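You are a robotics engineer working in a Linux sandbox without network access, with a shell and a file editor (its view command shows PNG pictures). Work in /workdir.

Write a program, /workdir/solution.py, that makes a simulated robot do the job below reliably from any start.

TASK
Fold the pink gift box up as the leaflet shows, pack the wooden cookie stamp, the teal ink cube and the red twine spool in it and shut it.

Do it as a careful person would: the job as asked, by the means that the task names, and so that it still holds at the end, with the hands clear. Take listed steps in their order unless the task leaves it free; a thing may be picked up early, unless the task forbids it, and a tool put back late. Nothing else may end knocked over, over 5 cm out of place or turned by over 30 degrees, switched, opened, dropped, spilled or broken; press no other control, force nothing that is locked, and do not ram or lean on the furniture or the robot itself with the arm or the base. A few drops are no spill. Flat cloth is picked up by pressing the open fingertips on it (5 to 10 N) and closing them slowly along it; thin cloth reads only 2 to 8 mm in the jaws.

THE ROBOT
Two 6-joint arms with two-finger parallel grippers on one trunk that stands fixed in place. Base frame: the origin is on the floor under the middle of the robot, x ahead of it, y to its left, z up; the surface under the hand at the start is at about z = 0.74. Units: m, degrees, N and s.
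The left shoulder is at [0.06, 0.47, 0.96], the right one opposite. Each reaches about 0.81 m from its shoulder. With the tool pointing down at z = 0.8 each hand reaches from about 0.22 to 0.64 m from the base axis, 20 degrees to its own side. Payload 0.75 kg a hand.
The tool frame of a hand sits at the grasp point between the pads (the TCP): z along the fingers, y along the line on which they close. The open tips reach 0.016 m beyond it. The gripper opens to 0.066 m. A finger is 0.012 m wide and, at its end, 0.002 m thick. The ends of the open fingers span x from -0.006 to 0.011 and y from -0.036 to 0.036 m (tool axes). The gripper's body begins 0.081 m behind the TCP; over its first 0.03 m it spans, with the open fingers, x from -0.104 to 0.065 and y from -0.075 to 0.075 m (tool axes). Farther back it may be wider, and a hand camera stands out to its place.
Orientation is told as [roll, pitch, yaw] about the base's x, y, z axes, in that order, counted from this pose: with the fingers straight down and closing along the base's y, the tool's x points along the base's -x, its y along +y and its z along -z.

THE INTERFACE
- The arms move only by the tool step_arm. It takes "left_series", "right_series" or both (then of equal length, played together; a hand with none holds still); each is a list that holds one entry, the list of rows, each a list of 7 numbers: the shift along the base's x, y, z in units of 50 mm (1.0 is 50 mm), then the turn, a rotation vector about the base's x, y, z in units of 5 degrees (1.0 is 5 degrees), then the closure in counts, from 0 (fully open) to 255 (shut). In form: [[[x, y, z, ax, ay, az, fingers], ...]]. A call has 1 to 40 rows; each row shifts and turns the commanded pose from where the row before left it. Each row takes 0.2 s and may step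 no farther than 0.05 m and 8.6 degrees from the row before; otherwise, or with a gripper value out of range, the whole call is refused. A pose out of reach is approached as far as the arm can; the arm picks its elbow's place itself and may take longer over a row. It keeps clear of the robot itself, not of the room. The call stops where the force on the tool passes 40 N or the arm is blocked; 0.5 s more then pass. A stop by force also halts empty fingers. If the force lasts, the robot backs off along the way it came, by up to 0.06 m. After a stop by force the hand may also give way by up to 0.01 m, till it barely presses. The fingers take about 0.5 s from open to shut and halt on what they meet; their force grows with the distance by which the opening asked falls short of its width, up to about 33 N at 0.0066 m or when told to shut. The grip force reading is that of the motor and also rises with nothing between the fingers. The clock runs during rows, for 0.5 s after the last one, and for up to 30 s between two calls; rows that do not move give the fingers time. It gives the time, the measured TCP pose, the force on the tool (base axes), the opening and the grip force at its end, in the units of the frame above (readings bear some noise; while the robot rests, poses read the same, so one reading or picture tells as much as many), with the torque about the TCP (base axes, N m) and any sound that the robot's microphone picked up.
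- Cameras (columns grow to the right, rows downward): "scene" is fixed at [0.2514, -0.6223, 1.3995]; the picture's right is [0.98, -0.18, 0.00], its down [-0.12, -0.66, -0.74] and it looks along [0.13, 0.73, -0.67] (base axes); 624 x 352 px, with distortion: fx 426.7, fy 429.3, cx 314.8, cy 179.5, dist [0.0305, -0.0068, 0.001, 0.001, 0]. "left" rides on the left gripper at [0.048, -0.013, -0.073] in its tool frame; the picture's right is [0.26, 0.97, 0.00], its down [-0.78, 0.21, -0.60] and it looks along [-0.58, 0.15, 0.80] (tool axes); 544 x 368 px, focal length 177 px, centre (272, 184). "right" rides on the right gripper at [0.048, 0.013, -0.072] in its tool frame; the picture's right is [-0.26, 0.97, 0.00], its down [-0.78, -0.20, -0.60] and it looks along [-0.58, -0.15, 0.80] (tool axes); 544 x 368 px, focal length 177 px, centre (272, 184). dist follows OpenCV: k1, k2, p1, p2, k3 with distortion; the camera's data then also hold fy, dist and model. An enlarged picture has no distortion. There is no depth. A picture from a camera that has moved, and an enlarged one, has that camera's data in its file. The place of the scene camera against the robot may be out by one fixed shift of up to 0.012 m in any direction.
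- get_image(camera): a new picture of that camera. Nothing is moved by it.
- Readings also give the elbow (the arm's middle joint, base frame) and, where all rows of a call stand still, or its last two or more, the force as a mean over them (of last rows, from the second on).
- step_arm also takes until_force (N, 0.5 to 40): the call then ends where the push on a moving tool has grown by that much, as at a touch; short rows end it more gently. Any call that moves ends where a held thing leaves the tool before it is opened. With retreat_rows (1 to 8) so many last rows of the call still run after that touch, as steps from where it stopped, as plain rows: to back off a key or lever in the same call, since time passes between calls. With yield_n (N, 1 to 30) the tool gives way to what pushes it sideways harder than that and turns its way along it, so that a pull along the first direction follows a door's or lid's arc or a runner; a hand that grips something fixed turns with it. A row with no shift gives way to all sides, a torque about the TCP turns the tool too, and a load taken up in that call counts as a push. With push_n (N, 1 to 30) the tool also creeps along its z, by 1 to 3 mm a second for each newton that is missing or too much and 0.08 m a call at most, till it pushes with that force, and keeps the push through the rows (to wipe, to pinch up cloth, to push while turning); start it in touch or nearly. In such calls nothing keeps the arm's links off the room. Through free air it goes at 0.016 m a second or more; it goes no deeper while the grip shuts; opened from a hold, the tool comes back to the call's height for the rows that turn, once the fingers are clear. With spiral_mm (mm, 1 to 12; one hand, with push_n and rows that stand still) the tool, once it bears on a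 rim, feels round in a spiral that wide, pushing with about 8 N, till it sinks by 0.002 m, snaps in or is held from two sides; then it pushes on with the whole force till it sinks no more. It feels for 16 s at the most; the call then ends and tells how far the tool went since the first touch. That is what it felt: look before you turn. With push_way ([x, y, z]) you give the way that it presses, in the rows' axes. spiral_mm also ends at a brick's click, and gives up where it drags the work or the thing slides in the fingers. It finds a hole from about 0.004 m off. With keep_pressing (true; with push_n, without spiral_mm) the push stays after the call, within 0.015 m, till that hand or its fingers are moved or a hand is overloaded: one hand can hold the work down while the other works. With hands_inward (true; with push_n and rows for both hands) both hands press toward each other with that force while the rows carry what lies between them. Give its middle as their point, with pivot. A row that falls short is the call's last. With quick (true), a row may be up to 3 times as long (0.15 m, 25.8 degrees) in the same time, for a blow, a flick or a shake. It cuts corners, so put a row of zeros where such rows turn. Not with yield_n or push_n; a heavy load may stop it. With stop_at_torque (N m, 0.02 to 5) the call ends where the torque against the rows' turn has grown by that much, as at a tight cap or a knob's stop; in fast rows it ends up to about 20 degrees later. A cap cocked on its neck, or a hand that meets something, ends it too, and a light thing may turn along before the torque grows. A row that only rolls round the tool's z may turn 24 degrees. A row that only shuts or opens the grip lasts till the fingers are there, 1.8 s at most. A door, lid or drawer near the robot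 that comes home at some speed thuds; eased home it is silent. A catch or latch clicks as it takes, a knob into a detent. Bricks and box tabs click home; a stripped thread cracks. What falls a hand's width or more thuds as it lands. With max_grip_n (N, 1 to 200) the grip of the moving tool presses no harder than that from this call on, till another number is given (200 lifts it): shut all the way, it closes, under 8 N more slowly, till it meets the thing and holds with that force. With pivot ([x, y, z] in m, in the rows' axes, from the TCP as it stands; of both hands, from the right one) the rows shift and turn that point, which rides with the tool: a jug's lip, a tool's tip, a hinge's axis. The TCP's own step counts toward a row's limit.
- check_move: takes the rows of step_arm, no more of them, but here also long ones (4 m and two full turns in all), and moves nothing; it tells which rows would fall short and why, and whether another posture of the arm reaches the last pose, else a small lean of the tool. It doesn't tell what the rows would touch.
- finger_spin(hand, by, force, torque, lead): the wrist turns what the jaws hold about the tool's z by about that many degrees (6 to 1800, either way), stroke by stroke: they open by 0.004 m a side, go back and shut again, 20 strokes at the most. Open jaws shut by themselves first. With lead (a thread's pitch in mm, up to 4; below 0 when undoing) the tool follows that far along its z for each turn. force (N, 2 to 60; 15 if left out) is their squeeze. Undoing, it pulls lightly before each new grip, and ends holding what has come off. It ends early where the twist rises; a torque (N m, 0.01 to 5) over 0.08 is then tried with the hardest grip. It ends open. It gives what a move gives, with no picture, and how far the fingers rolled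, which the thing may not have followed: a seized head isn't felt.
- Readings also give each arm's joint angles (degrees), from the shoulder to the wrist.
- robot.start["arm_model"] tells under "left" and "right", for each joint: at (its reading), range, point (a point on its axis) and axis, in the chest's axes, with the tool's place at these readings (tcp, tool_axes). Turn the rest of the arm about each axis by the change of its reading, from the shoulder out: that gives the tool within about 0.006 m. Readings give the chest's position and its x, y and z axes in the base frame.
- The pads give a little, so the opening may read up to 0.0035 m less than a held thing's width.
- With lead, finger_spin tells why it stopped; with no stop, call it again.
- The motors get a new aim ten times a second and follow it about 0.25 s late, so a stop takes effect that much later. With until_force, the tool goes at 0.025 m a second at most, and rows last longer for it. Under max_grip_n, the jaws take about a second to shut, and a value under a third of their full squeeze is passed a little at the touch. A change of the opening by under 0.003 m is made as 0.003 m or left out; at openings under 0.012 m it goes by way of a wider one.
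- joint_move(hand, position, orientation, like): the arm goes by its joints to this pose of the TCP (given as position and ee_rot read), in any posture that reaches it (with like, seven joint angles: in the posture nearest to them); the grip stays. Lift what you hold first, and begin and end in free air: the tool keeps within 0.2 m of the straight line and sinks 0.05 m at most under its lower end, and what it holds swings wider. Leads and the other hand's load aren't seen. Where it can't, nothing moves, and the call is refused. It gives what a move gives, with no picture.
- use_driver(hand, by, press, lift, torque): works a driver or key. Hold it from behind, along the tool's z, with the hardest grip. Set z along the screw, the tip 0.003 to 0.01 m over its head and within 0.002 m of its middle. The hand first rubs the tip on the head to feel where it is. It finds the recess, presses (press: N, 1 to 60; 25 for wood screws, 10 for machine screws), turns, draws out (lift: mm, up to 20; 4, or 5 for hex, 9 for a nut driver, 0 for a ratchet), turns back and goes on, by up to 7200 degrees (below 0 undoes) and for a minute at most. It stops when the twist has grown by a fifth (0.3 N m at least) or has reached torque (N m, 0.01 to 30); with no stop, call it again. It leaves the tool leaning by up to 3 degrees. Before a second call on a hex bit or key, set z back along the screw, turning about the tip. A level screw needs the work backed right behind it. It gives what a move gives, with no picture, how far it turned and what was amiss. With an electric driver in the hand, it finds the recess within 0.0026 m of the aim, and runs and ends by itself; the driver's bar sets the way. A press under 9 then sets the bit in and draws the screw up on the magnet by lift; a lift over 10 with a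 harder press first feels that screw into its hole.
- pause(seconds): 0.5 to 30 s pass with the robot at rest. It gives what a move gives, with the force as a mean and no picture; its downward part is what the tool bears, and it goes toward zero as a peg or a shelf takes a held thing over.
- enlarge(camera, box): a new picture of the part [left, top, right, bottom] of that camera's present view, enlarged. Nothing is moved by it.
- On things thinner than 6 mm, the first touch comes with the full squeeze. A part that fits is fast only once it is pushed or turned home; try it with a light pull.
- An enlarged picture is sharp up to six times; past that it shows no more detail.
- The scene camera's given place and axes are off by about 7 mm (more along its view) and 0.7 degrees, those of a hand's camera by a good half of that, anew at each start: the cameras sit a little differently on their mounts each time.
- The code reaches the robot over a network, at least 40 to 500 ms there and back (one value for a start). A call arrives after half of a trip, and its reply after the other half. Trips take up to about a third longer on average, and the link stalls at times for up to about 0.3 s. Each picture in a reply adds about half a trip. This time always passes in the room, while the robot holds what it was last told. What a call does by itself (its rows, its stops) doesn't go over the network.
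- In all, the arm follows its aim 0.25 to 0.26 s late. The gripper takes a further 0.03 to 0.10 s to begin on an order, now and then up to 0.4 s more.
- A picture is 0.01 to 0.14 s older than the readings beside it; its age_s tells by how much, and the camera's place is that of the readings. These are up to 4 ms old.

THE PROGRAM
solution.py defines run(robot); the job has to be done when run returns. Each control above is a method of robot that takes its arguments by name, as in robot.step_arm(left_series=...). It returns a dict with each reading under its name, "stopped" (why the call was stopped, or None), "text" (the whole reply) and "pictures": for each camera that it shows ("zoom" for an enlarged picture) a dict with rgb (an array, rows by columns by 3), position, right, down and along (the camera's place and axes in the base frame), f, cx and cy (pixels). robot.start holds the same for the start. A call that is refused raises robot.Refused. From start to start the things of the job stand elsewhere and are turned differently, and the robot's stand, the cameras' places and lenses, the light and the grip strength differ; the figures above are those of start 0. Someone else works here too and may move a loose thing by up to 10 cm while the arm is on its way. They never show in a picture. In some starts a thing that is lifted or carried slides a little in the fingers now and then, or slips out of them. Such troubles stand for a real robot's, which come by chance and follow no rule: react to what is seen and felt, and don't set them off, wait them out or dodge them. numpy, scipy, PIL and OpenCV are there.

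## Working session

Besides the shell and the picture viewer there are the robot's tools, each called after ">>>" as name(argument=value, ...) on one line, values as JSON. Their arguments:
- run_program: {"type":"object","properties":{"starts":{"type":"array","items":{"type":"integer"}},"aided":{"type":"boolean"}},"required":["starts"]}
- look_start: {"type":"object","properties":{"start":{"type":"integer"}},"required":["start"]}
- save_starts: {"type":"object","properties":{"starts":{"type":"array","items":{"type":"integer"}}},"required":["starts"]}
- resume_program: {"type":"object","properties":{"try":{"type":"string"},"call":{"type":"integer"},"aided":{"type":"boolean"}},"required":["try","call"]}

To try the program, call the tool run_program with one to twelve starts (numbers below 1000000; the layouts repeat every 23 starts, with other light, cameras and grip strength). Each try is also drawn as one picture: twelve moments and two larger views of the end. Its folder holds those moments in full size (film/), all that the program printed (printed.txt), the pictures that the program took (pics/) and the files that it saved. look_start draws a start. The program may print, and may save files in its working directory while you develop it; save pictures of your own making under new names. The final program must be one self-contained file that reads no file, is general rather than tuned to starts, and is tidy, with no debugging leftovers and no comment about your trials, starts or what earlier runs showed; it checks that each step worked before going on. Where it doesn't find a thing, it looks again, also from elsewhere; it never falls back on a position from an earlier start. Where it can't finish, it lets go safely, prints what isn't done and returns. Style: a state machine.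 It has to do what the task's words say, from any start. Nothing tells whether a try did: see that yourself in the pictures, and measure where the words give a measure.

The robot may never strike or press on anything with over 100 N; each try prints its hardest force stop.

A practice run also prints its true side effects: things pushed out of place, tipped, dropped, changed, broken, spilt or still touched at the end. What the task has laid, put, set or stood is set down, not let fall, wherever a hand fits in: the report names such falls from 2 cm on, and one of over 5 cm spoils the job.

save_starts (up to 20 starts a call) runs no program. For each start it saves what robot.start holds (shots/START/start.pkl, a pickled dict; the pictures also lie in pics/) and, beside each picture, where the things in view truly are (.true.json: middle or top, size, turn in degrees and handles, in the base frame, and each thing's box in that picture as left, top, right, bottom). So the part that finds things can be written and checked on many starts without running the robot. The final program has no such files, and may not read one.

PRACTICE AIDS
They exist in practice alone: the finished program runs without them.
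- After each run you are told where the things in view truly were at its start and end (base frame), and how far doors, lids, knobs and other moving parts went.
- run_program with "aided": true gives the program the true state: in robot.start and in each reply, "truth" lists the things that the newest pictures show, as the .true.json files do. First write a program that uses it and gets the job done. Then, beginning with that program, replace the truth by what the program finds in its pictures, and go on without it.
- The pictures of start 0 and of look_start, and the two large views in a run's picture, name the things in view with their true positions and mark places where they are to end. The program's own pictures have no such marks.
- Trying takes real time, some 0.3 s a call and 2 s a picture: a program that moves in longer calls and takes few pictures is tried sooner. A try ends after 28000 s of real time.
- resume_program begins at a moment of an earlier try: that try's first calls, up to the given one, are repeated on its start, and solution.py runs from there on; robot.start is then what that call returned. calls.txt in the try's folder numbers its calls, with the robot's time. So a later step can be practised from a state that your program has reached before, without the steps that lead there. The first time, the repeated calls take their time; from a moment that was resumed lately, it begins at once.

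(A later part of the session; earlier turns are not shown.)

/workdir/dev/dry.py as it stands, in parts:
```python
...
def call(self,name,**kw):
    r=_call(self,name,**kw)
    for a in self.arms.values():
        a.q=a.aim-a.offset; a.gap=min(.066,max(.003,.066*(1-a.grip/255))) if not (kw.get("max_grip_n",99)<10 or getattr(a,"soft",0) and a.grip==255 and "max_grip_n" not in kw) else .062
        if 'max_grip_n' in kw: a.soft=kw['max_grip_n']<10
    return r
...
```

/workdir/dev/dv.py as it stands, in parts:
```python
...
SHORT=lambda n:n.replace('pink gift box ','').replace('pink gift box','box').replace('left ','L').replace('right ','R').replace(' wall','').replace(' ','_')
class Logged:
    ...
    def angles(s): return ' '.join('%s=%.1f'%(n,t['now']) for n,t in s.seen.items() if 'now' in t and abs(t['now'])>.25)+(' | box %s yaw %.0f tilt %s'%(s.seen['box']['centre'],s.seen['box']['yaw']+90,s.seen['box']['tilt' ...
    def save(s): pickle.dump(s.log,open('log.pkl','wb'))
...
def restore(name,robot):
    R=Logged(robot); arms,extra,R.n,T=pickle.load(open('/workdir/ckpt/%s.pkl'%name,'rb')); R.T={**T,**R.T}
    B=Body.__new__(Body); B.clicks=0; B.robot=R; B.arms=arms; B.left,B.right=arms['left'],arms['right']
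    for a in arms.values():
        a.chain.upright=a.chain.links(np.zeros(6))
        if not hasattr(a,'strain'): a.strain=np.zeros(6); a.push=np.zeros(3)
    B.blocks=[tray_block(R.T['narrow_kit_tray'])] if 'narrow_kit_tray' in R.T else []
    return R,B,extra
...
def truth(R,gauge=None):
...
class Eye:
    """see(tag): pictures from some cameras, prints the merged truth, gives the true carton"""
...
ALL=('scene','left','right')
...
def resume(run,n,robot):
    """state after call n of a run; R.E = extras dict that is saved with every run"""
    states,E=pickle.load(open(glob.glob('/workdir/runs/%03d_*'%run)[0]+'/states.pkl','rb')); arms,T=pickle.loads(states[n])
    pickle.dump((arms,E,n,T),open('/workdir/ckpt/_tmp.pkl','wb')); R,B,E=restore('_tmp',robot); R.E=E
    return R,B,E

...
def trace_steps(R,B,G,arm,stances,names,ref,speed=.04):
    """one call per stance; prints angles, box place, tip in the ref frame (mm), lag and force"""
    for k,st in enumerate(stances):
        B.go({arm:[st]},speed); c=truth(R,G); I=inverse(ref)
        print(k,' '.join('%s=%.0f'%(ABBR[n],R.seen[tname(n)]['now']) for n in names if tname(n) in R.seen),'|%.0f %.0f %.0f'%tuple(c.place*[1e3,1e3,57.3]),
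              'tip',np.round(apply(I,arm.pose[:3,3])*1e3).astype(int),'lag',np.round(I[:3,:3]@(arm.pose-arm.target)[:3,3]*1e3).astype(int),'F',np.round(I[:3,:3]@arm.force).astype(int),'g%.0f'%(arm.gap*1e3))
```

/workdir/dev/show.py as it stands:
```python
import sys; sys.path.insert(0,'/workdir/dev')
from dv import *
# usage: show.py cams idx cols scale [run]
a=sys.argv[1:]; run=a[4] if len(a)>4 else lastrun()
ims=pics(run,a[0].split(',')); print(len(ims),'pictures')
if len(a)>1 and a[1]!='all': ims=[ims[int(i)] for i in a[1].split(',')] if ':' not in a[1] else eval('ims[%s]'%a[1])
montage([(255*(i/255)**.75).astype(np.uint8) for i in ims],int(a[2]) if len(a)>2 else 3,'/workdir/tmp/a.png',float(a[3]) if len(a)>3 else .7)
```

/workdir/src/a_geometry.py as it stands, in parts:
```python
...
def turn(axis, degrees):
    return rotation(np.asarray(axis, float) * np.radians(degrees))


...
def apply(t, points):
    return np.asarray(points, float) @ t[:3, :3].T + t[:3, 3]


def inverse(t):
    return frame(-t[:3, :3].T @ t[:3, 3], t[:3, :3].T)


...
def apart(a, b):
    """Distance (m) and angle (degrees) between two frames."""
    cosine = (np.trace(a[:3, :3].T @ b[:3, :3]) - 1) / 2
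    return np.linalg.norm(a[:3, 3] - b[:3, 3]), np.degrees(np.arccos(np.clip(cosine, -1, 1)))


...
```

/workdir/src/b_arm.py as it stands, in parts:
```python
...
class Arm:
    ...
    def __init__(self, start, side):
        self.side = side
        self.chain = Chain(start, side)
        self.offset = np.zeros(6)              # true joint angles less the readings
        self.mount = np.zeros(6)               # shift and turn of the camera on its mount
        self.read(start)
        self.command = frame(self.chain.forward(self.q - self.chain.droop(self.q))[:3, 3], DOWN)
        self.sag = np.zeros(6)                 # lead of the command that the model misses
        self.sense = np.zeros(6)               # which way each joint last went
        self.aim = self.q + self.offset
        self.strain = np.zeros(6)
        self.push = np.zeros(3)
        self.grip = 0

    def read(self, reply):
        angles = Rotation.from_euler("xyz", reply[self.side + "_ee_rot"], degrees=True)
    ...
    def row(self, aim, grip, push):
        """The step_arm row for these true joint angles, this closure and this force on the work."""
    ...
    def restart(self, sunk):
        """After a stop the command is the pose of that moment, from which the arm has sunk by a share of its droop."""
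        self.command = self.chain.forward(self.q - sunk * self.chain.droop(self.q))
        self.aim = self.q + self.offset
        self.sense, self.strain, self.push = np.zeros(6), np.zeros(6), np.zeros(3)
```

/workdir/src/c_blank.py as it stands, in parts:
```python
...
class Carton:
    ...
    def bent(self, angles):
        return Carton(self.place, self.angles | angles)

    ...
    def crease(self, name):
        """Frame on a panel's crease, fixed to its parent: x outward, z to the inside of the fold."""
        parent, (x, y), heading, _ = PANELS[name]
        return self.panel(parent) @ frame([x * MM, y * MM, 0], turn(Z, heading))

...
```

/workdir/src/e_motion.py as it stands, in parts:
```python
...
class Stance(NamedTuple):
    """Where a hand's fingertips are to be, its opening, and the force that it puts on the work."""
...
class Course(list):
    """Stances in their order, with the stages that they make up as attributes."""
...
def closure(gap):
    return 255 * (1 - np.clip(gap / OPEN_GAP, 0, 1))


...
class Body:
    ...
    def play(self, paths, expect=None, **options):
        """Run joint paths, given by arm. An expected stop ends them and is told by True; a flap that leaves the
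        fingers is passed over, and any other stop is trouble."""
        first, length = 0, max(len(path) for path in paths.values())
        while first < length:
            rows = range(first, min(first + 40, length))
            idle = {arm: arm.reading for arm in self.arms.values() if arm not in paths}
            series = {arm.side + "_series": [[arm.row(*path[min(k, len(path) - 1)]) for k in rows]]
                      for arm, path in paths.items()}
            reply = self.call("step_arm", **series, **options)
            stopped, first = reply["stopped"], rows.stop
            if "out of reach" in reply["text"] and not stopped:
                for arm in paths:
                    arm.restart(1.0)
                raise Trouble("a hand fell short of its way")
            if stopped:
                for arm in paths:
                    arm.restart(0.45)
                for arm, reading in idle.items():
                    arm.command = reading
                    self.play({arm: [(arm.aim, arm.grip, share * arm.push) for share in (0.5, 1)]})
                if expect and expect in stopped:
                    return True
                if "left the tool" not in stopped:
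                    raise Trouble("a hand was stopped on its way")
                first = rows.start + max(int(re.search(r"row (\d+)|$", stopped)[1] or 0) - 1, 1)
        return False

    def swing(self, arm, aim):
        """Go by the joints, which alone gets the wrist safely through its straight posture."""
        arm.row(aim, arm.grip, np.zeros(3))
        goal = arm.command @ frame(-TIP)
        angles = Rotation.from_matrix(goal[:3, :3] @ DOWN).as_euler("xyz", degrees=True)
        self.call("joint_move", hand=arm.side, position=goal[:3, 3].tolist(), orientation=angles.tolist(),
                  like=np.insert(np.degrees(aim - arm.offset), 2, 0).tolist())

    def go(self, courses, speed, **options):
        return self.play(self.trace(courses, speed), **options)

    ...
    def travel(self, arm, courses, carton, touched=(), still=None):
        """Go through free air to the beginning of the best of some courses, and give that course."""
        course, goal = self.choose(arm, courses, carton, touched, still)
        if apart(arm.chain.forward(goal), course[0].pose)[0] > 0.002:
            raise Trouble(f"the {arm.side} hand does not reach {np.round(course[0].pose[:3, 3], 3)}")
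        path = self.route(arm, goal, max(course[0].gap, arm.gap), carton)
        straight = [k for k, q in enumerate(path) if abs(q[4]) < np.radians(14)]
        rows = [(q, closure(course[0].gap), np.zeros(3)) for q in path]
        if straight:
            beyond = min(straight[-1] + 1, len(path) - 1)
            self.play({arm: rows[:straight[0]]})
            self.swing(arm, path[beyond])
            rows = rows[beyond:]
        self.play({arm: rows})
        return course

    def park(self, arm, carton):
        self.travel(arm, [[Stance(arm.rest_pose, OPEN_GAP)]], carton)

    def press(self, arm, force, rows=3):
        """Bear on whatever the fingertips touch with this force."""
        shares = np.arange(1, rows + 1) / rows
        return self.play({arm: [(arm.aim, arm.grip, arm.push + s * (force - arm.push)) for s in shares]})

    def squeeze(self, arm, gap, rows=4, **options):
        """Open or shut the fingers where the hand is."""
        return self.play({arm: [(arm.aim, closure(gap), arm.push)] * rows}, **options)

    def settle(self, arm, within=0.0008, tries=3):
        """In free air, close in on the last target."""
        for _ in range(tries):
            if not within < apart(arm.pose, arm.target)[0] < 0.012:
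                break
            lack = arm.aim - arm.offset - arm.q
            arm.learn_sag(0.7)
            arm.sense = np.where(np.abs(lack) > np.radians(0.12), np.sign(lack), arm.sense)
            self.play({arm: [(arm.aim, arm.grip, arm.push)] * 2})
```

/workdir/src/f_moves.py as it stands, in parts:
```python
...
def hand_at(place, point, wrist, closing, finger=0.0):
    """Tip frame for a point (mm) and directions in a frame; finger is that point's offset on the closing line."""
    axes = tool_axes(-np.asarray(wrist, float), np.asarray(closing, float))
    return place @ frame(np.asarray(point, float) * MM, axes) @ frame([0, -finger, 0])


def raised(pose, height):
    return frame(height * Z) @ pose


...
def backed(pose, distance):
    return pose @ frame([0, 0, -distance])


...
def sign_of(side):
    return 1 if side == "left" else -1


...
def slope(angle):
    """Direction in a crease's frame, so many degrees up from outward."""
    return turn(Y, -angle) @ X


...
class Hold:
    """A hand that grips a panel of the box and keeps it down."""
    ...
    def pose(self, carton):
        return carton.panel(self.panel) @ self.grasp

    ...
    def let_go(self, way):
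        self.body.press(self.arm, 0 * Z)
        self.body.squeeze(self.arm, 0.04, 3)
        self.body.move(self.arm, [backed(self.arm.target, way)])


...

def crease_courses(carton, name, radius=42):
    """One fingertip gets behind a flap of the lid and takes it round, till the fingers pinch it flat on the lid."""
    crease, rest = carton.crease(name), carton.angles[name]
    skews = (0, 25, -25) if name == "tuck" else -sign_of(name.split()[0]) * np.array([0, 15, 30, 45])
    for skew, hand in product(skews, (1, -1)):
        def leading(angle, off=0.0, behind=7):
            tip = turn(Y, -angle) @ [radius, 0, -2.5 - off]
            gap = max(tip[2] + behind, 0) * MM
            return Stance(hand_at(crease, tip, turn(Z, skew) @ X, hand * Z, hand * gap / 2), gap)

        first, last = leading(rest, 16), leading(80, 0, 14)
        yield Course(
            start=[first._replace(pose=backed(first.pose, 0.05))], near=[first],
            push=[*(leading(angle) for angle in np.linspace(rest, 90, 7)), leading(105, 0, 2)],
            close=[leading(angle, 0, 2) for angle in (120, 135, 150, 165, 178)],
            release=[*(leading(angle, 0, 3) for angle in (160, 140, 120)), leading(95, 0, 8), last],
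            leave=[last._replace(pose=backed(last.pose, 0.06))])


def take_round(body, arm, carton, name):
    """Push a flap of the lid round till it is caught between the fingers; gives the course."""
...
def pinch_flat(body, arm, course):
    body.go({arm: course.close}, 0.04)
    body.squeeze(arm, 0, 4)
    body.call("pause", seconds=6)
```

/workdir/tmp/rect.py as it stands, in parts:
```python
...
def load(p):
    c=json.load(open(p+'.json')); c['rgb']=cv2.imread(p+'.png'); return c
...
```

>>> resume_program(try="050_start16", call=383, aided=true)

```text
start 16: the program ran to its end; ended at 726 s after 89 calls; force stops 0; side effects: none; picture: runs/052_start16/film.png
truly, at the start (base frame, m): pink gift box middle [0.382, 0.183, 0.741], turned -91.0 degrees; wooden cookie stamp middle [0.462, -0.18, 0.753], turned 105.0 degrees; pink gift box inside top [0.386, 0.183, 0.743], turned -91.0 degrees; teal ink cube middle [0.389, -0.199, 0.753], turned 105.0 degrees; red twine spool middle [0.317, -0.219, 0.753], turned 105.0 degrees; pink gift box front wall middle [0.292, 0.184, 0.741], turned to 0.0 degrees (shut 90.0, open 0.0); narrow kit tray middle [0.389, -0.199, 0.745], turned 105.0 degrees; pink gift box right front ear middle [0.292, 0.068, 0.741], turned to -0.0 degrees (shut 90.0, open 0.0); pink gift box right outer wall middle [0.381, 0.058, 0.741], turned to -0.0 degrees (shut 90.0, open 0.0); pink gift box right wall top middle [0.38, 0.023, 0.741], turned to 0.0 degrees (shut 90.0, open 0.0); pink gift box back wall middle [0.473, 0.182, 0.741], turned to -0.0 degrees (shut 90.0, open 0.0); pink gift box left front ear middle [0.294, 0.3, 0.741], turned to -0.0 degrees (shut 90.0, open 0.0); pink gift box right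 inner wall middle [0.38, -0.011, 0.741], turned to 0.0 degrees (shut 90.0, open 0.0); pink gift box right back ear middle [0.47, 0.066, 0.741], turned to 0.0 degrees (shut 90.0, open 0.0); pink gift box left outer wall middle [0.383, 0.308, 0.741], turned to -0.0 degrees (shut 90.0, open 0.0); pink gift box left wall top middle [0.384, 0.343, 0.741], turned to 0.0 degrees (shut 90.0, open 0.0)
truly, at the end (base frame, m): pink gift box middle [0.354, 0.223, 0.741], turned 83.0 degrees; wooden cookie stamp middle [0.462, -0.18, 0.753], turned 105.0 degrees; pink gift box inside top [0.35, 0.224, 0.743], turned 83.0 degrees; teal ink cube middle [0.389, -0.199, 0.753], turned 105.0 degrees; red twine spool middle [0.317, -0.219, 0.753], turned 105.0 degrees; pink gift box left lid wing middle [0.289, 0.126, 0.863], turned to 16.3 degrees (shut 90.0, open 0.0); pink gift box right lid wing middle [0.328, 0.304, 0.862], turned to 103.6 degrees (shut 90.0, open 0.0); pink gift box left wall top middle [0.342, 0.134, 0.805], turned to 80.0 degrees (shut 90.0, open 0.0); pink gift box right wall top middle [0.365, 0.313, 0.805], turned to 89.3 degrees (shut 90.0, open 0.0); pink gift box left outer wall middle [0.342, 0.13, 0.773], turned to 89.6 degrees (shut 90.0, open 0.0); pink gift box left inner wall middle [0.343, 0.137, 0.775], turned to 99.3 degrees (shut 90.0, open 0.0); pink gift box right back ear middle [0.333, 0.317, 0.772], turned to 89.5 degrees (shut 90.0, open 0.0); pink gift box right outer wall middle [0.365, 0.316, 0.773], turned to 89.6 degrees (shut 90.0, open 0.0); pink gift box tuck flap middle [0.323, 0.227, 0.912], turned to 104.0 degrees (shut 90.0, open 0.0); pink gift box right inner wall middle [0.364, 0.309, 0.774], turned to 90.0 degrees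 (shut 90.0, open 0.0); pink gift box lid middle [0.296, 0.23, 0.862], turned to 0.0 degrees (shut 90.0, open 0.0)
truly, parts that move: pink gift box front wall turns from 90 (shut) to 0 (open) degrees: 0 at the start, 0 to 89.5 on the way, 89.5 at the end; pink gift box right front ear turns from 90 (shut) to 0 (open) degrees: -0 at the start, -0 to 89.5 on the way, 89.5 at the end; pink gift box right outer wall turns from 90 (shut) to 0 (open) degrees: -0 at the start, -0 to 89.6 on the way, 89.6 at the end; pink gift box right wall top turns from 90 (shut) to 0 (open) degrees: 0 at the start, 0 to 89.3 on the way, 89.3 at the end; pink gift box back wall turns from 90 (shut) to 0 (open) degrees: -0 at the start, -0 to 91.2 on the way, 90.3 at the end; pink gift box left front ear turns from 90 (shut) to 0 (open) degrees: -0 at the start, -0 to 89.5 on the way, 89.5 at the end; pink gift box right inner wall turns from 90 (shut) to 0 (open) degrees: 0 at the start, 0 to 90 on the way, 90 at the end; pink gift box right back ear turns from 90 (shut) to 0 (open) degrees: 0 at the start, 0 to 89.5 on the way, 89.5 at the end
[384] start B=90 Lo=90 Lt=80 Li=99 Lw=8 Rfe=90 Ro=90 Rt=89 Ri=90 |367 225 170.6 
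0 tuck=3 lid=-1 |368 231 171 tip [44  3 -7] lag [ 2  3 -2] F [-3 -4 -7] g4
1 tuck=8 lid=-0 |369 229 170 tip [44  3 -2] lag [ 3  3 -3] F [-2 -4 -8] g15
2 tuck=14 lid=1 |370 228 170 tip [43  4  5] lag [ 5  4 -1] F [ 2 -4 -9] g26
3 tuck=20 lid=1 |373 226 169 tip [38  5  9] lag [ 7  5 -2] F [ 4 -2 -8] g35
4 tuck=30 lid=2 |373 225 168 tip [31  6 12] lag [ 8  6 -3] F [ 9  2 -2] g42
5 tuck=49 lid=1 |374 225 168 tip [22  6 16] lag [ 9  6 -1] F [ 8  3 -1] g47
6 tuck=65 lid=0 |373 225 168 tip [13  6 19] lag [11  6  1] F [11  3 -1] g50
7 tuck=80 lid=-0 |373 225 168 tip [ 5  6 23] lag [13  6  3] F [13  2  1] g43
[405] caught F=89 tuck=81 Lfe=90 Lw=11 |374 225 168.4 
[411] free lid=8 tuck=79 |357 234 173.0 
[417] ('flat', 0.006) lid=6 tuck=172 |357 234 172.8 
[421] tuck lid=1 tuck=104 |358 233 172.3 
[429] held lid=-2 Lw=8 |359 234 172.4 
[438] caught Lw=11 Rw=95 |363 229 169.6 
[444] ('flat', 0.0067) Lw=8 Rw=172 |361 231 172.1 
[450] free Lw=17 |354 224 169.1 
[461] caught Lw=20 |377 242 -178.0 tilt2
[467] ('flat', 0.0) Lw=17 |366 233 175.8 
[472] wings B=90 lid=0 tuck=104 Lfe=90 Lo=90 Lt=80 Li=99 Lw=16 Rbe=90 Ro=90 Rt=89 Ri=90 Rw=104 |353 222 172.6
```

```bash
cd /workdir; python3 - <<'EOF'
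import sys; sys.path.insert(0,'/workdir/dev')
from dv import *
log=pickle.load(open('runs/052_start16/log.pkl','rb')); S,E=pickle.load(open('runs/052_start16/states.pkl','rb'))
class Rr: pass
for n in range(444,463):
    name,kw,r=log[n-383]; arms,T=pickle.loads(S[n]); R=Rr(); R.T=T; R.seen={SHORT(t['name']):t for t in r.get('truth',[])}
    c=truth(R,E['G']); I=inverse(c.crease('left wing')); A=arms['right']; L=arms['left']
    print(n,name[:5],''.join(k[0] for k in kw if 'series' in k),np.round(c.place*[1e3,1e3,57.3]),'Lw',R.seen.get('Llid_wing',{}).get('now'),'lid',R.seen.get('lid',{}).get('now'),'R tip',np.round(apply(I,A.pose[:3,3])*1e3),'g%.0f'%(A.gap*1e3),'err',np.round((A.pose-A.target)[:3,3]*1e3),'Lerr',np.round((L.pose-L.target)[:3,3]*1e3),'%.1f g%.1f'%(apart(L.pose,L.target)[1],L.gap*1e3))
EOF
python3 dev/show.py scene,right 15,16,17,18 4 0.62
```

```text
444 get_i  [361. 231. 172.] Lw 8.3 lid -2.2 R tip [-32.  -6.  -1.] g2 err [ 2.  3. 16.] Lerr [4. 8. 1.] 1.7 g6.7
445 step_ r [362. 231. 172.] Lw 8.1 lid -2.2 R tip [-32.  -6.  -1.] g2 err [ 2.  3. 16.] Lerr [4. 8. 1.] 1.7 g7.0
446 step_ r [355. 225. 170.] Lw 17.5 lid -2.0 R tip [-40. -13.   7.] g40 err [ 3.  6. 23.] Lerr [1. 3. 1.] 0.7 g6.7
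447 step_ r [354. 224. 169.] Lw 16.9 lid -1.9 R tip [ 57. -20.  11.] g40 err [ 0.  6. 13.] Lerr [0. 2. 1.] 0.6 g6.7
448 get_i  [354. 224. 169.] Lw 16.9 lid -1.9 R tip [ 57. -20.  11.] g40 err [ 0.  6. 13.] Lerr [0. 2. 1.] 0.6 g6.7
449 get_i  [354. 224. 169.] Lw 16.9 lid -1.9 R tip [ 57. -20.  11.] g40 err [ 0.  6. 13.] Lerr [0. 2. 1.] 0.6 g6.7
450 get_i  [354. 224. 169.] Lw 16.9 lid -1.9 R tip [ 57. -20.  11.] g40 err [ 0.  6. 13.] Lerr [0. 2. 1.] 0.6 g6.7
451 step_ r [353. 223. 169.] Lw 16.9 lid -1.8 R tip [  97. -106.   -4.] g2 err [ 3.  6. 16.] Lerr [-1.  2.  1.] 0.5 g6.7
452 joint  [353. 223. 169.] Lw 16.9 lid -1.8 R tip [ 90. -66.  -6.] g2 err [3. 6. 6.] Lerr [-1.  2.  1.] 0.5 g6.7
453 step_ r [353. 223. 169.] Lw 16.9 lid -1.8 R tip [ 85. -28.  -4.] g2 err [2. 4. 3.] Lerr [-1.  2.  1.] 0.5 g6.7
454 step_ r [353. 223. 169.] Lw 16.9 lid -1.8 R tip [45.  1. -4.] g2 err [ 1.  0. -1.] Lerr [-1.  2.  1.] 0.5 g6.7
455 step_ r [353. 223. 169.] Lw 16.9 lid -1.8 R tip [45.  2. -6.] g2 err [-1.  0. -2.] Lerr [-1.  2.  1.] 0.4 g6.7
456 step_ r [353. 223. 169.] Lw 16.9 lid -1.8 R tip [45.  3. -7.] g2 err [-2.  0. -3.] Lerr [-1.  2.  1.] 0.4 g6.7
457 step_ r [353. 223. 169.] Lw 16.9 lid -1.8 R tip [44.  0. -6.] g2 err [-1.  1. -0.] Lerr [-1.  2.  1.] 0.4 g6.7
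458 step_ r [ 377.  242. -178.] Lw 20.4 lid -2.0 R tip [ -3.   1. -27.] g43 err [-8.  1. -2.] Lerr [8. 8. 2.] 3.2 g7.7
459 get_i  [ 377.  242. -178.] Lw 20.4 lid -2.0 R tip [ -3.   1. -27.] g43 err [-8.  1. -2.] Lerr [8. 8. 2.] 3.2 g7.7
460 get_i  [ 377.  242. -178.] Lw 20.4 lid -2.0 R tip [ -3.   1. -26.] g43 err [-8.  1. -2.] Lerr [8. 8. 2.] 3.2 g7.7
461 get_i  [ 377.  242. -178.] Lw 20.4 lid -2.0 R tip [ -3.   1. -27.] g43 err [-8.  1. -2.] Lerr [8. 8. 2.] 3.2 g7.7
462 step_ r [369. 235. 177.] Lw 18.0 lid -2.0 R tip [-40.  -2. -24.] g6 err [-6.  2.  2.] Lerr [6. 7. 1.] 2.5 g6.5
23 pictures
```

View /workdir/tmp/a.png

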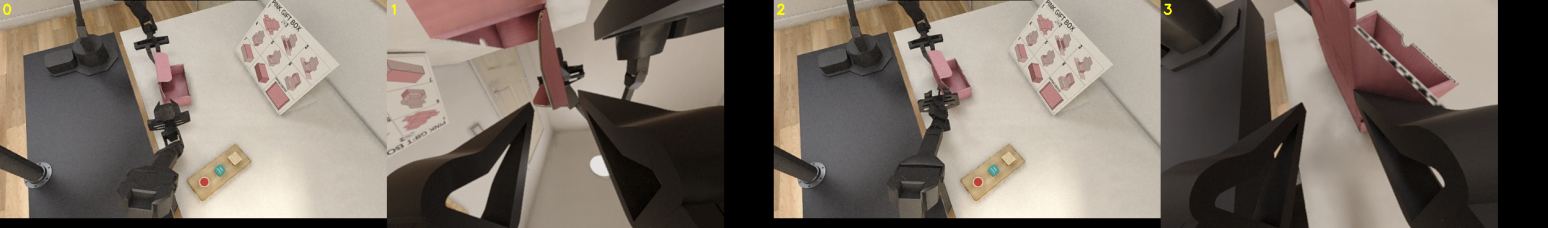

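```bash
cd /workdir; cat > dev/errs.py <<'EOF'
"""errs.py run side first last: tracking error, force and push after each motion of that arm."""
import sys; sys.path.insert(0,'/workdir/dev')
from dv import *
a=sys.argv[1:]; d=glob.glob('/workdir/runs/%03d_*'%int(a[0]))[0]; S,E=pickle.load(open(d+'/states.pkl','rb')); log=pickle.load(open(d+'/log.pkl','rb')); n0=min(S)-1; last=None
for n in range(int(a[2]),int(a[3])+1):
    name,kw,r=log[n-n0]; A=pickle.loads(S[n])[0][a[1]]; e=(A.pose-A.target)[:3,3]*1e3
    if a[1]+'_series' in kw or kw.get('hand')==a[1] or last is None or np.abs(e-last).max()>2 or r.get('stopped'):
        print(n,name[:5],''.join(k[0]+str(len(v[0])) for k,v in kw.items() if 'series' in k),'err',np.round(e).astype(int),'F',np.round(A.force).astype(int),'push',np.round(A.push).astype(int),'g%.1f'%(A.gap*1e3),'STOP' if r.get('stopped') else ''); last=e
EOF
python3 dev/errs.py 50 right 370 383; python3 dev/errs.py 52 right 384 445
```

```text
370 step_ l4 err [ 0  2 -1] F [ 0 -1  8] push [  0   0 -12] g2.0 
373 step_ l3 err [ 0  2 -1] F [0 1 1] push [  0   0 -12] g2.0 STOP
374 step_ r2 err [-1  2 -1] F [ 4 11  4] push [  0   0 -12] g2.0 
384 get_i  err [-1  2 -1] F [4 7 3] push [  0   0 -12] g1.8 
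385 step_ r3 err [-1  5  8] F [ 0 -1 -5] push [0 0 0] g1.8 
386 step_ r3 err [-1  7 12] F [-2 -1 -5] push [0 0 0] g29.7 
387 step_ r2 err [-2  7 13] F [ 4  9 -6] push [0 0 0] g29.7 
388 step_ r6 err [-2  7 12] F [3 8 0] push [0 0 0] g1.8 
389 step_ r3 err [-1  6 12] F [3 3 5] push [ 0  0 -5] g1.8 
396 step_ l1 err [ 2  5 12] F [2 4 4] push [ 0  0 -5] g2.0 
397 step_ l1 err [ 5  4 12] F [3 3 5] push [ 0  0 -5] g2.0 
398 step_ l1 err [ 9  3 12] F [4 3 4] push [ 0  0 -5] g2.2 
406 step_ r3 err [ 7  2 10] F [-2 -6 -5] push [0 0 0] g2.0 
407 step_ r3 err [ 1  5 10] F [-2 -4 -5] push [0 0 0] g40.0 
408 step_ r5 err [-2  7 15] F [ 4  8 -6] push [0 0 0] g40.0 
418 step_ l12 err [-2  5 17] F [ 1  4 -4] push [0 0 0] g40.0 
422 step_ r3 err [-2  5 17] F [-4 -5  4] push [0 0 0] g50.0 
423 step_ r9 err [ 1  5 17] F [ -4 -10   5] push [0 0 0] g50.0 
424 step_ r7 err [ 2  5 17] F [-2 -6  3] push [0 0 0] g1.8 
425 step_ r3 err [ 0  5 16] F [ 3  8 10] push [  0   0 -12] g1.8 
426 step_ r4 err [ 0  5 16] F [4 9 5] push [  0   0 -12] g1.8 
435 step_ l13 err [ 2  4 16] F [1 3 6] push [  0   0 -12] g2.0 
445 step_ r3 err [ 2  3 16] F [ -4 -14   0] push [0 0 0] g1.8 
```

```bash
cd /workdir; python3 - <<'EOF'
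p='src/e_motion.py'; s=open(p).read()
s=s.replace("idle = {arm: arm.reading for arm in self.arms.values() if arm not in paths}","idle = {arm: (arm.aim, arm.push) for arm in self.arms.values() if arm not in paths}")
s=s.replace('''                for arm, reading in idle.items():
                    arm.command = reading
                    self.play({arm: [(arm.aim, arm.grip, share * arm.push) for share in (0.5, 1)]})''','''                for arm, (aim, push) in idle.items():
                    arm.restart(1.0)
                    self.play({arm: [(aim, arm.grip, share * push) for share in (0.5, 1)]})''')
s=s.replace('''        arm.row(aim, arm.grip, np.zeros(3))
        goal''','''        arm.row(aim, arm.grip, np.zeros(3))
        arm.astray = False
        goal''')
s=s.replace('''        rows = [(q, closure(course[0].gap), np.zeros(3)) for q in path]
        if straight:''','''        rows = [(q, closure(course[0].gap), np.zeros(3)) for q in path]
        if arm.astray and not straight:
            straight = [len(path) - 1]
        if straight:''')
s=s.replace("        self.play({arm: rows})\n","        self.play({arm: rows})\n")
s=s.replace('''            if not within < apart(arm.pose, arm.target)[0] < 0.012:
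                break''','''            if not within < apart(arm.pose, arm.target)[0] < 0.02:
                break''')
open(p,'w').write(s)
p='src/b_arm.py'; s=open(p).read()
s=s.replace("        self.grip = 0\n","        self.grip = 0\n        self.astray = False                    # a stop has made the command uncertain\n")
s=s.replace("        self.aim = self.q + self.offset\n        self.sense, self.strain","        self.aim, self.astray = self.q + self.offset, True\n        self.sense, self.strain")
open(p,'w').write(s)
p='dev/dv.py'; s=open(p).read()
s=s.replace("        if not hasattr(a,'strain')","        if not hasattr(a,'astray'): a.astray=True\n        if not hasattr(a,'strain')")
s+='''
def real(robot): return type(robot).__name__!='Fake'
'''
open(p,'w').write(s)
EOF
cat > solution.py <<'EOF'
import sys; sys.path.insert(0,'/workdir/dev')
from dv import *
def run(robot):
    R,B,E=resume(52,444,robot); see=Eye(R,B,E['G']); D=np.array([1,1,np.pi/180])
    try:
        L,Rt=B.left,B.right
        car=see('start',('scene',))
        c=min(crease_courses(car.bent({'right wing':0}),'right wing'),key=lambda c:apart(c.close[-1].pose,L.target)[1])
        B.press(L,-20*Z)
        Hold(B,Rt,car,'lid').let_go(.1); see.expect=car.bent({'left wing':12}); car=see('free',ALL)
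        d=take_round(B,Rt,car,'left wing'); see('caught',ALL); B.press(L,0*Z); pinch_flat(B,Rt,d); see.expect=car; see(('flat',Rt.gap),ALL)
        B.go({Rt:d.release+d.leave},.06); B.go({L:c.release+c.leave},.06); see.expect=car.bent({'left wing':104,'right wing':104}); car=see('wings',ALL)
        B.park(Rt,car); B.park(L,car); see('parked',ALL,True)
    finally: R.save()
EOF
python3 dev/dry.py | grep -v '^[0-9] '
```

```text
dry ok 0.2s rows 103
```

>>> resume_program(try="052_start16", call=444, aided=true)

```text
start 16: the program ran to its end; ended at 738 s after 39 calls; force stops 0; side effects: none; picture: runs/053_start16/film.png
truly, at the start (base frame, m): pink gift box middle [0.382, 0.183, 0.741], turned -91.0 degrees; wooden cookie stamp middle [0.462, -0.18, 0.753], turned 105.0 degrees; pink gift box inside top [0.386, 0.183, 0.743], turned -91.0 degrees; teal ink cube middle [0.389, -0.199, 0.753], turned 105.0 degrees; red twine spool middle [0.317, -0.219, 0.753], turned 105.0 degrees; pink gift box front wall middle [0.292, 0.184, 0.741], turned to 0.0 degrees (shut 90.0, open 0.0); narrow kit tray middle [0.389, -0.199, 0.745], turned 105.0 degrees; pink gift box right front ear middle [0.292, 0.068, 0.741], turned to -0.0 degrees (shut 90.0, open 0.0); pink gift box right outer wall middle [0.381, 0.058, 0.741], turned to -0.0 degrees (shut 90.0, open 0.0); pink gift box right wall top middle [0.38, 0.023, 0.741], turned to 0.0 degrees (shut 90.0, open 0.0); pink gift box back wall middle [0.473, 0.182, 0.741], turned to -0.0 degrees (shut 90.0, open 0.0); pink gift box left front ear middle [0.294, 0.3, 0.741], turned to -0.0 degrees (shut 90.0, open 0.0); pink gift box right inner wall middle [0.38, -0.011, 0.741], turned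 to 0.0 degrees (shut 90.0, open 0.0); pink gift box right back ear middle [0.47, 0.066, 0.741], turned to 0.0 degrees (shut 90.0, open 0.0); pink gift box left outer wall middle [0.383, 0.308, 0.741], turned to -0.0 degrees (shut 90.0, open 0.0); pink gift box left wall top middle [0.384, 0.343, 0.741], turned to 0.0 degrees (shut 90.0, open 0.0)
truly, at the end (base frame, m): pink gift box middle [0.354, 0.224, 0.741], turned 81.0 degrees; wooden cookie stamp middle [0.462, -0.18, 0.753], turned 105.0 degrees; pink gift box inside top [0.35, 0.225, 0.743], turned 81.0 degrees; teal ink cube middle [0.389, -0.199, 0.753], turned 105.0 degrees; red twine spool middle [0.317, -0.219, 0.753], turned 105.0 degrees; pink gift box right lid wing middle [0.331, 0.305, 0.862], turned to 103.6 degrees (shut 90.0, open 0.0); pink gift box tuck flap middle [0.324, 0.229, 0.912], turned to 104.0 degrees (shut 90.0, open 0.0); pink gift box lid middle [0.297, 0.233, 0.862], turned to 0.2 degrees (shut 90.0, open 0.0); pink gift box right wall top middle [0.368, 0.314, 0.805], turned to 89.3 degrees (shut 90.0, open 0.0); pink gift box right outer wall middle [0.368, 0.317, 0.773], turned to 89.6 degrees (shut 90.0, open 0.0); pink gift box right inner wall middle [0.367, 0.31, 0.774], turned to 90.0 degrees (shut 90.0, open 0.0); pink gift box back wall middle [0.296, 0.233, 0.773], turned to 90.2 degrees (shut 90.0, open 0.0); pink gift box left lid wing middle [0.308, 0.154, 0.862], turned to 103.2 degrees (shut 90.0, open 0.0); narrow kit tray middle [0.389, -0.199, 0.745], turned 105.0 degrees; pink gift box front wall middle [0.413, 0.216, 0.773], turned to 89.5 degrees (shut 90.0, open 0.0); pink gift box left wall top middle [0.341, 0.135, 0.805], turned to 80.0 degrees (shut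 90.0, open 0.0)
truly, parts that move: pink gift box front wall turns from 90 (shut) to 0 (open) degrees: 0 at the start, 0 to 89.5 on the way, 89.5 at the end; pink gift box right front ear turns from 90 (shut) to 0 (open) degrees: -0 at the start, -0 to 89.5 on the way, 89.5 at the end; pink gift box right outer wall turns from 90 (shut) to 0 (open) degrees: -0 at the start, -0 to 89.6 on the way, 89.6 at the end; pink gift box right wall top turns from 90 (shut) to 0 (open) degrees: 0 at the start, 0 to 89.3 on the way, 89.3 at the end; pink gift box back wall turns from 90 (shut) to 0 (open) degrees: -0 at the start, -0 to 91.2 on the way, 90.2 at the end; pink gift box left front ear turns from 90 (shut) to 0 (open) degrees: -0 at the start, -0 to 89.5 on the way, 89.5 at the end; pink gift box right inner wall turns from 90 (shut) to 0 (open) degrees: 0 at the start, 0 to 90 on the way, 90 at the end; pink gift box right back ear turns from 90 (shut) to 0 (open) degrees: 0 at the start, 0 to 0 on the way, 0 at the end
[445] start B=91 lid=-2 tuck=104 Lfe=90 Lo=90 Lt=80 Li=99 Lw=8 Ro=90 Rt=89 Ri=90 |361 231 172.1 
[452] free F=90 lid=-0 Lw=11 Rfe=90 Rw=172 |359 231 171.9 tilt2
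[462] caught Lw=103 |358 231 171.9 tilt2
[469] ('flat', 0.0073) Lw=172 |366 233 172.3 tilt2
[474] wings Lw=103 Rw=104 |354 223 171.4 
[483] parked F=90 B=90 tuck=104 Lo=90 Lt=80 Li=99 Lw=103 Rfe=90 Ro=90 Rt=89 Ri=90 Rw=104 |354 223 171.4
```

```bash
cd /workdir; cat >> src/f_moves.py <<'EOF'


def shut_courses(carton):
    """The fingers take the corner between lid and tuck from outside and swing it down till the tuck is in;
    then the one on the lid presses it home."""
    rest = carton.angles["lid"]
    for steep, sideways, hand in product((38, 48), (0, 20, -20), (1, -1)):
        def cornering(lid, steep=steep, gap=0.0, force=0.0, off=0.0):
            wrist = turn(slope(90 - steep), sideways) @ slope(-steep)
            flap = carton.bent({"lid": lid}).flap("lid")
            pose = hand_at(flap, (72, 0, -1.5 - off), wrist, hand * slope(90 - steep), -hand * (gap or 0.048) / 2)
            return Stance(pose, gap, -force * Z)

        near = cornering(rest, gap=OPEN_GAP, off=7)
        last = cornering(90, 90, OPEN_GAP)
        yield Course(
            start=[near._replace(pose=backed(near.pose, 0.06))], near=[near], grip=[cornering(rest, gap=0.056, off=2)],
            swing=[cornering(lid, force=6) for lid in np.linspace(rest, 64, 7)],
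            press=[cornering(67, gap=0.058), cornering(72, steep + 18, OPEN_GAP), cornering(80, 80, OPEN_GAP), last],
            leave=[last._replace(pose=raised(last.pose, 0.06))])
EOF
cat > solution.py <<'EOF'
import sys; sys.path.insert(0,'/workdir/dev')
from dv import *
def run(robot):
    R,B,E=resume(53,483,robot); see=Eye(R,B,E['G']); D=np.array([1,1,np.pi/180])
    try:
        L,Rt=B.left,B.right; N=['lid','tuck','left wing','right wing']
        car=see('start',('scene',))
        c=B.travel(L,shut_courses(car),car,['lid','tuck'],2); print(B.cost)
        B.go({L:c.near},.08); B.settle(L); B.go({L:c.grip},.04); B.squeeze(L,0,6,max_grip_n=10); see(('gripped',L.gap),ALL)
        trace_steps(R,B,E['G'],L,c.swing,N,car.base); see('in',ALL)
        trace_steps(R,B,E['G'],L,c.press,N,car.base); B.press(L,-12*Z); B.call('pause',seconds=6); see('pressed',ALL,True)
        B.go({L:c.leave},.05); see('left',ALL,True); B.park(L,car); B.call('pause',seconds=10); see('parked',ALL,True)
    finally: R.save()
EOF
python3 dev/dry.py | grep -v '^[0-9] '
```

```text
0.006332563871763983
dry ok 0.1s rows 80
```

>>> resume_program(try="053_start16", call=483, aided=true)

```text
start 16: the program ran to its end; ended at 792 s after 39 calls; force stops 0; side effects: none; picture: runs/054_start16/film.png
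truly, at the start (base frame, m): pink gift box middle [0.382, 0.183, 0.741], turned -91.0 degrees; wooden cookie stamp middle [0.462, -0.18, 0.753], turned 105.0 degrees; pink gift box inside top [0.386, 0.183, 0.743], turned -91.0 degrees; teal ink cube middle [0.389, -0.199, 0.753], turned 105.0 degrees; red twine spool middle [0.317, -0.219, 0.753], turned 105.0 degrees; pink gift box front wall middle [0.292, 0.184, 0.741], turned to 0.0 degrees (shut 90.0, open 0.0); narrow kit tray middle [0.389, -0.199, 0.745], turned 105.0 degrees; pink gift box right front ear middle [0.292, 0.068, 0.741], turned to -0.0 degrees (shut 90.0, open 0.0); pink gift box right outer wall middle [0.381, 0.058, 0.741], turned to -0.0 degrees (shut 90.0, open 0.0); pink gift box right wall top middle [0.38, 0.023, 0.741], turned to 0.0 degrees (shut 90.0, open 0.0); pink gift box back wall middle [0.473, 0.182, 0.741], turned to -0.0 degrees (shut 90.0, open 0.0); pink gift box left front ear middle [0.294, 0.3, 0.741], turned to -0.0 degrees (shut 90.0, open 0.0); pink gift box right inner wall middle [0.38, -0.011, 0.741], turned to 0.0 degrees (shut 90.0, open 0.0); pink gift box right back ear middle [0.47, 0.066, 0.741], turned to 0.0 degrees (shut 90.0, open 0.0); pink gift box left outer wall middle [0.383, 0.308, 0.741], turned to -0.0 degrees (shut 90.0, open 0.0); pink gift box left wall top middle [0.384, 0.343, 0.741], turned to 0.0 degrees (shut 90.0, open 0.0)
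truly, at the end (base frame, m): pink gift box middle [0.359, 0.222, 0.741], turned 81.0 degrees; wooden cookie stamp middle [0.462, -0.18, 0.753], turned 105.0 degrees; teal ink cube middle [0.389, -0.199, 0.753], turned 105.0 degrees; red twine spool middle [0.317, -0.219, 0.753], turned 105.0 degrees; pink gift box right wall top middle [0.373, 0.311, 0.805], turned to 89.3 degrees (shut 90.0, open 0.0); pink gift box right lid wing middle [0.376, 0.297, 0.807], turned to 103.3 degrees (shut 90.0, open 0.0); pink gift box right outer wall middle [0.374, 0.315, 0.773], turned to 89.6 degrees (shut 90.0, open 0.0); pink gift box lid middle [0.355, 0.223, 0.827], turned to 65.5 degrees (shut 90.0, open 0.0); pink gift box tuck flap middle [0.411, 0.214, 0.822], turned to 104.3 degrees (shut 90.0, open 0.0); pink gift box back wall middle [0.302, 0.231, 0.773], turned to 91.2 degrees (shut 90.0, open 0.0); narrow kit tray middle [0.389, -0.199, 0.745], turned 105.0 degrees; pink gift box front wall middle [0.418, 0.213, 0.773], turned to 89.5 degrees (shut 90.0, open 0.0); pink gift box left lid wing middle [0.352, 0.146, 0.807], turned to 103.1 degrees (shut 90.0, open 0.0); pink gift box left wall top middle [0.345, 0.133, 0.805], turned to 80.0 degrees (shut 90.0, open 0.0); pink gift box left outer wall middle [0.345, 0.13, 0.773], turned to 89.6 degrees (shut 90.0, open 0.0)
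truly, parts that move: pink gift box front wall turns from 90 (shut) to 0 (open) degrees: 0 at the start, 0 to 89.5 on the way, 89.5 at the end; pink gift box right front ear turns from 90 (shut) to 0 (open) degrees: -0 at the start, -0 to 89.5 on the way, 89.5 at the end; pink gift box right outer wall turns from 90 (shut) to 0 (open) degrees: -0 at the start, -0 to 89.6 on the way, 89.6 at the end; pink gift box right wall top turns from 90 (shut) to 0 (open) degrees: 0 at the start, 0 to 89.3 on the way, 89.3 at the end; pink gift box back wall turns from 90 (shut) to 0 (open) degrees: -0 at the start, -0 to 91.2 on the way, 91.2 at the end; pink gift box left front ear turns from 90 (shut) to 0 (open) degrees: -0 at the start, -0 to 89.5 on the way, 89.5 at the end; pink gift box right inner wall turns from 90 (shut) to 0 (open) degrees: 0 at the start, 0 to 90 on the way, 90 at the end; pink gift box right back ear turns from 90 (shut) to 0 (open) degrees: 0 at the start, 0 to 0 on the way, 0 at the end
[484] start F=90 B=90 tuck=104 Lt=80 Lw=103 Ro=90 Rt=89 Ri=90 Rw=104 |354 223 171.3 
0.006368868807281018
[494] ('gripped', 0.0382) tuck=115 Lo=90 Li=99 |358 222 171.4 
0 lid=1 tuck=115 Lw=103 |358 223 171 tip [ 43   0 154] lag [-1  0  0] F [-1 -1 10] g38
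1 lid=10 tuck=115 Lw=103 |358 223 171 tip [ 26   0 151] lag [-1  0  2] F [ 5 -7  9] g38
2 lid=20 tuck=115 Lw=103 |358 222 171 tip [ 11   0 145] lag [-2  0  2] F [ 3 -6  7] g38
3 lid=31 tuck=115 Lw=103 |358 223 171 tip [ -4   0 135] lag [-2  0  2] F [ 3 -5  8] g38
4 lid=43 tuck=115 Lw=103 |358 222 171 tip [-17   0 122] lag [-4  0  2] F [ 3 -5  6] g38
5 lid=57 tuck=115 Lw=103 |352 223 171 tip [-23   1 105] lag [-1  1 -1] F [ 6 -6  6] g36
6 lid=67 tuck=115 Lw=103 |351 223 171 tip [-29   1  90] lag [ 0  1 -1] F [ 7 -6  4] g36
[504] in lid=68 Lfe=90 Rfe=90 |351 223 170.8 
0 lid=65 tuck=104 Lw=103 |354 222 171 tip [-33   2  85] lag [2 2 1] F [10 -6  2] g58
1 lid=70 tuck=103 Lw=103 |357 221 171 tip [-41   1  84] lag [1 1 0] F [-7  6 -1] g66
2 lid=78 tuck=103 Lw=103 |357 221 171 tip [-43   1  79] lag [2 1 1] F [-8  6  0] g66
3 lid=88 tuck=103 Lw=103 |358 221 171 tip [-45   1  68] lag [1 1 2] F [0 3 5] g66
[513] pressed F=90 B=91 lid=92 tuck=103 Lfe=90 Lo=90 Lt=80 Li=99 Rfe=90 Rt=89 Ri=90 |358 221 170.7 
[517] left F=90 B=91 lid=66 tuck=104 Lo=90 Lt=80 Li=99 Lw=103 Ro=90 |359 221 170.9 
[522] parked F=90 B=91 lid=66 tuck=104 Lo=90 Lt=80 Lw=103 Ro=90 Rt=89 Rw=103 |359 221 170.9
```

```bash
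cd /workdir
python3 - <<'EOF'
p='src/f_moves.py'; s=open(p).read()
s=s[:s.index('def crease_courses')]+'''def rounding(angle, radius, off=0.0):
    """Where (mm, in a crease's frame) a fingertip pushes a flap of the lid, which gives way a little."""
    return turn(Y, -angle) @ [radius, 0, -2.5 - off] + [0, 0, 4 * np.sin(np.radians(max(angle, 0)))]


def flatten_courses(carton, side, radius=42):
    """One fingertip gets behind a wing and takes it round, till the fingers pinch it flat on the lid."""
    crease, rest, s = carton.crease(side + " wing"), carton.angles[side + " wing"], sign_of(side)
    for skew, hand in product((0, 15, 30, 45), (1, -1)):
        def leading(angle, off=0.0, behind=7):
            tip = rounding(angle, radius, off) - [0, 4 * s, 0]
            gap = max(tip[2] + behind, 0) * MM
            return Stance(hand_at(crease, tip, turn(Z, -s * skew) @ X, hand * Z, hand * gap / 2), gap)

        first, last = leading(rest, 16), leading(80, 0, 14)
        yield Course(
            start=[first._replace(pose=backed(first.pose, 0.05))], near=[first],
            push=[*(leading(angle) for angle in np.linspace(rest, 90, 7)), leading(105, 0, 2)],
            close=[leading(angle, 0, 2) for angle in (120, 135, 150, 165, 178)],
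            release=[*(leading(angle, 0, 3) for angle in (160, 140, 120)), leading(95, 0, 8), last],
            leave=[last._replace(pose=backed(last.pose, 0.06))])


def flatten_wing(body, arm, carton, side, holder):
    """Pinch a wing flat on the lid, and take over from the hand that holds the box. Gives the course."""
    course = body.travel(arm, flatten_courses(carton, side), carton, [side + " wing", "lid"], 10)
    body.go({arm: course.near}, 0.08)
    body.settle(arm)
    body.go({arm: course.push + course.close}, 0.04, max_grip_n=200)
    body.squeeze(arm, 0, 4)
    body.press(holder, 0 * Z)
    return course


def shut_courses(carton, radius=38):
    """One fingertip takes the tuck round till the wings stop it. The fingers grip the corner between lid and tuck
    and swing it down till the tuck is in; then the one on the lid presses it home."""
    rest = carton.angles["lid"]
    for steep, sideways, hand in product((38, 46), (0, 20, -20), (1, -1)):
        def leaned(place, tip, steep, offset):
            wrist = turn(slope(90 - steep), sideways) @ slope(-steep)
            return hand_at(place, tip, wrist, hand * slope(90 - steep), hand * offset)

        def leading(angle, off=0.0):
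            tip = rounding(angle, radius, off)
            gap = np.clip((tip[2] + 9) * MM / np.cos(np.radians(steep)), 0, OPEN_GAP)
            return Stance(leaned(carton.crease("tuck"), tip, steep, gap / 2), gap)

        corner = turn(Y, -115) @ [radius, 0, -1.5]
        width = (corner[2] + 1.5) / np.cos(np.radians(steep))
        spot = [115, 0, 0] + corner - width * slope(90 - steep)

        def cornering(lid, steep=steep, gap=0.0, force=0.0):
            pose = leaned(carton.bent({"lid": lid}).flap("lid"), spot, steep, -(gap or width * MM) / 2)
            return Stance(pose, gap, -force * Z)

        first, last = leading(carton.angles["tuck"], 14), cornering(90, 90, OPEN_GAP)
        yield Course(
            start=[first._replace(pose=backed(first.pose, 0.05))], near=[first],
            push=[*(leading(angle) for angle in np.linspace(carton.angles["tuck"], 100, 7)),
                  cornering(rest, gap=width * MM + 0.003)],
            swing=[cornering(lid, force=4) for lid in np.linspace(rest, 65, 7)],
            press=[cornering(67, steep + 10, width * MM + 0.01), cornering(71, steep + 28, OPEN_GAP),
                   cornering(79, 85, OPEN_GAP), last],
            leave=[last._replace(pose=raised(last.pose, 0.06))])
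'''
open(p,'w').write(s)
EOF
cat > solution.py <<'EOF'
import sys; sys.path.insert(0,'/workdir/dev')
from dv import *
def run(robot):
    R,B,E=resume(50,383,robot); see=Eye(R,B,E['G']); D=np.array([1,1,np.pi/180])
    try:
        L,Rt=B.left,B.right; N=['lid','tuck','left wing','right wing']
        car=see('start',('scene',)); Rt.command=raised(Rt.command,.014); B.press(Rt,-12*Z)
        c=flatten_wing(B,L,car,'right',Rt); B.press(L,-20*Z); see.expect=car.bent({'right wing':172}); car=see(('flat',L.gap),ALL)
        Hold(B,Rt,car,'lid').let_go(.1); see.expect=car.bent({'left wing':12}); car=see('free',ALL)
        d=flatten_wing(B,Rt,car,'left',L); B.press(Rt,-8*Z); see.expect=car.bent({'left wing':172}); see(('flat',Rt.gap),ALL)
        B.go({L:c.release+c.leave},.06); see.expect=car.bent({'right wing':104}); car=see('wings',ALL)
        e=B.travel(L,shut_courses(car),car,['lid','tuck'],9); print(B.cost)
        B.go({L:e.near},.08); B.settle(L)
        trace_steps(R,B,E['G'],L,e.push,N,car.crease('tuck')); B.squeeze(L,0,6,max_grip_n=10); see(('gripped',L.gap),ALL)
        B.press(Rt,0*Z); B.go({Rt:d.release+d.leave},.06); see.expect=car.bent({'left wing':104,'tuck':115}); car=see('R off',ALL)
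        trace_steps(R,B,E['G'],L,e.swing[::2]+e.press,N,car.base); B.press(L,-10*Z); B.call('pause',seconds=6); see('pressed',ALL)
        B.go({L:e.leave},.05); see('left',ALL); B.park(L,car); B.park(Rt,car); B.call('pause',seconds=10); see('parked',ALL,True)
    finally: R.save()
EOF
python3 dev/dry.py | grep -v '^[0-9] '
```

```text
0.020532830029937575
dry ok 0.5s rows 261
```

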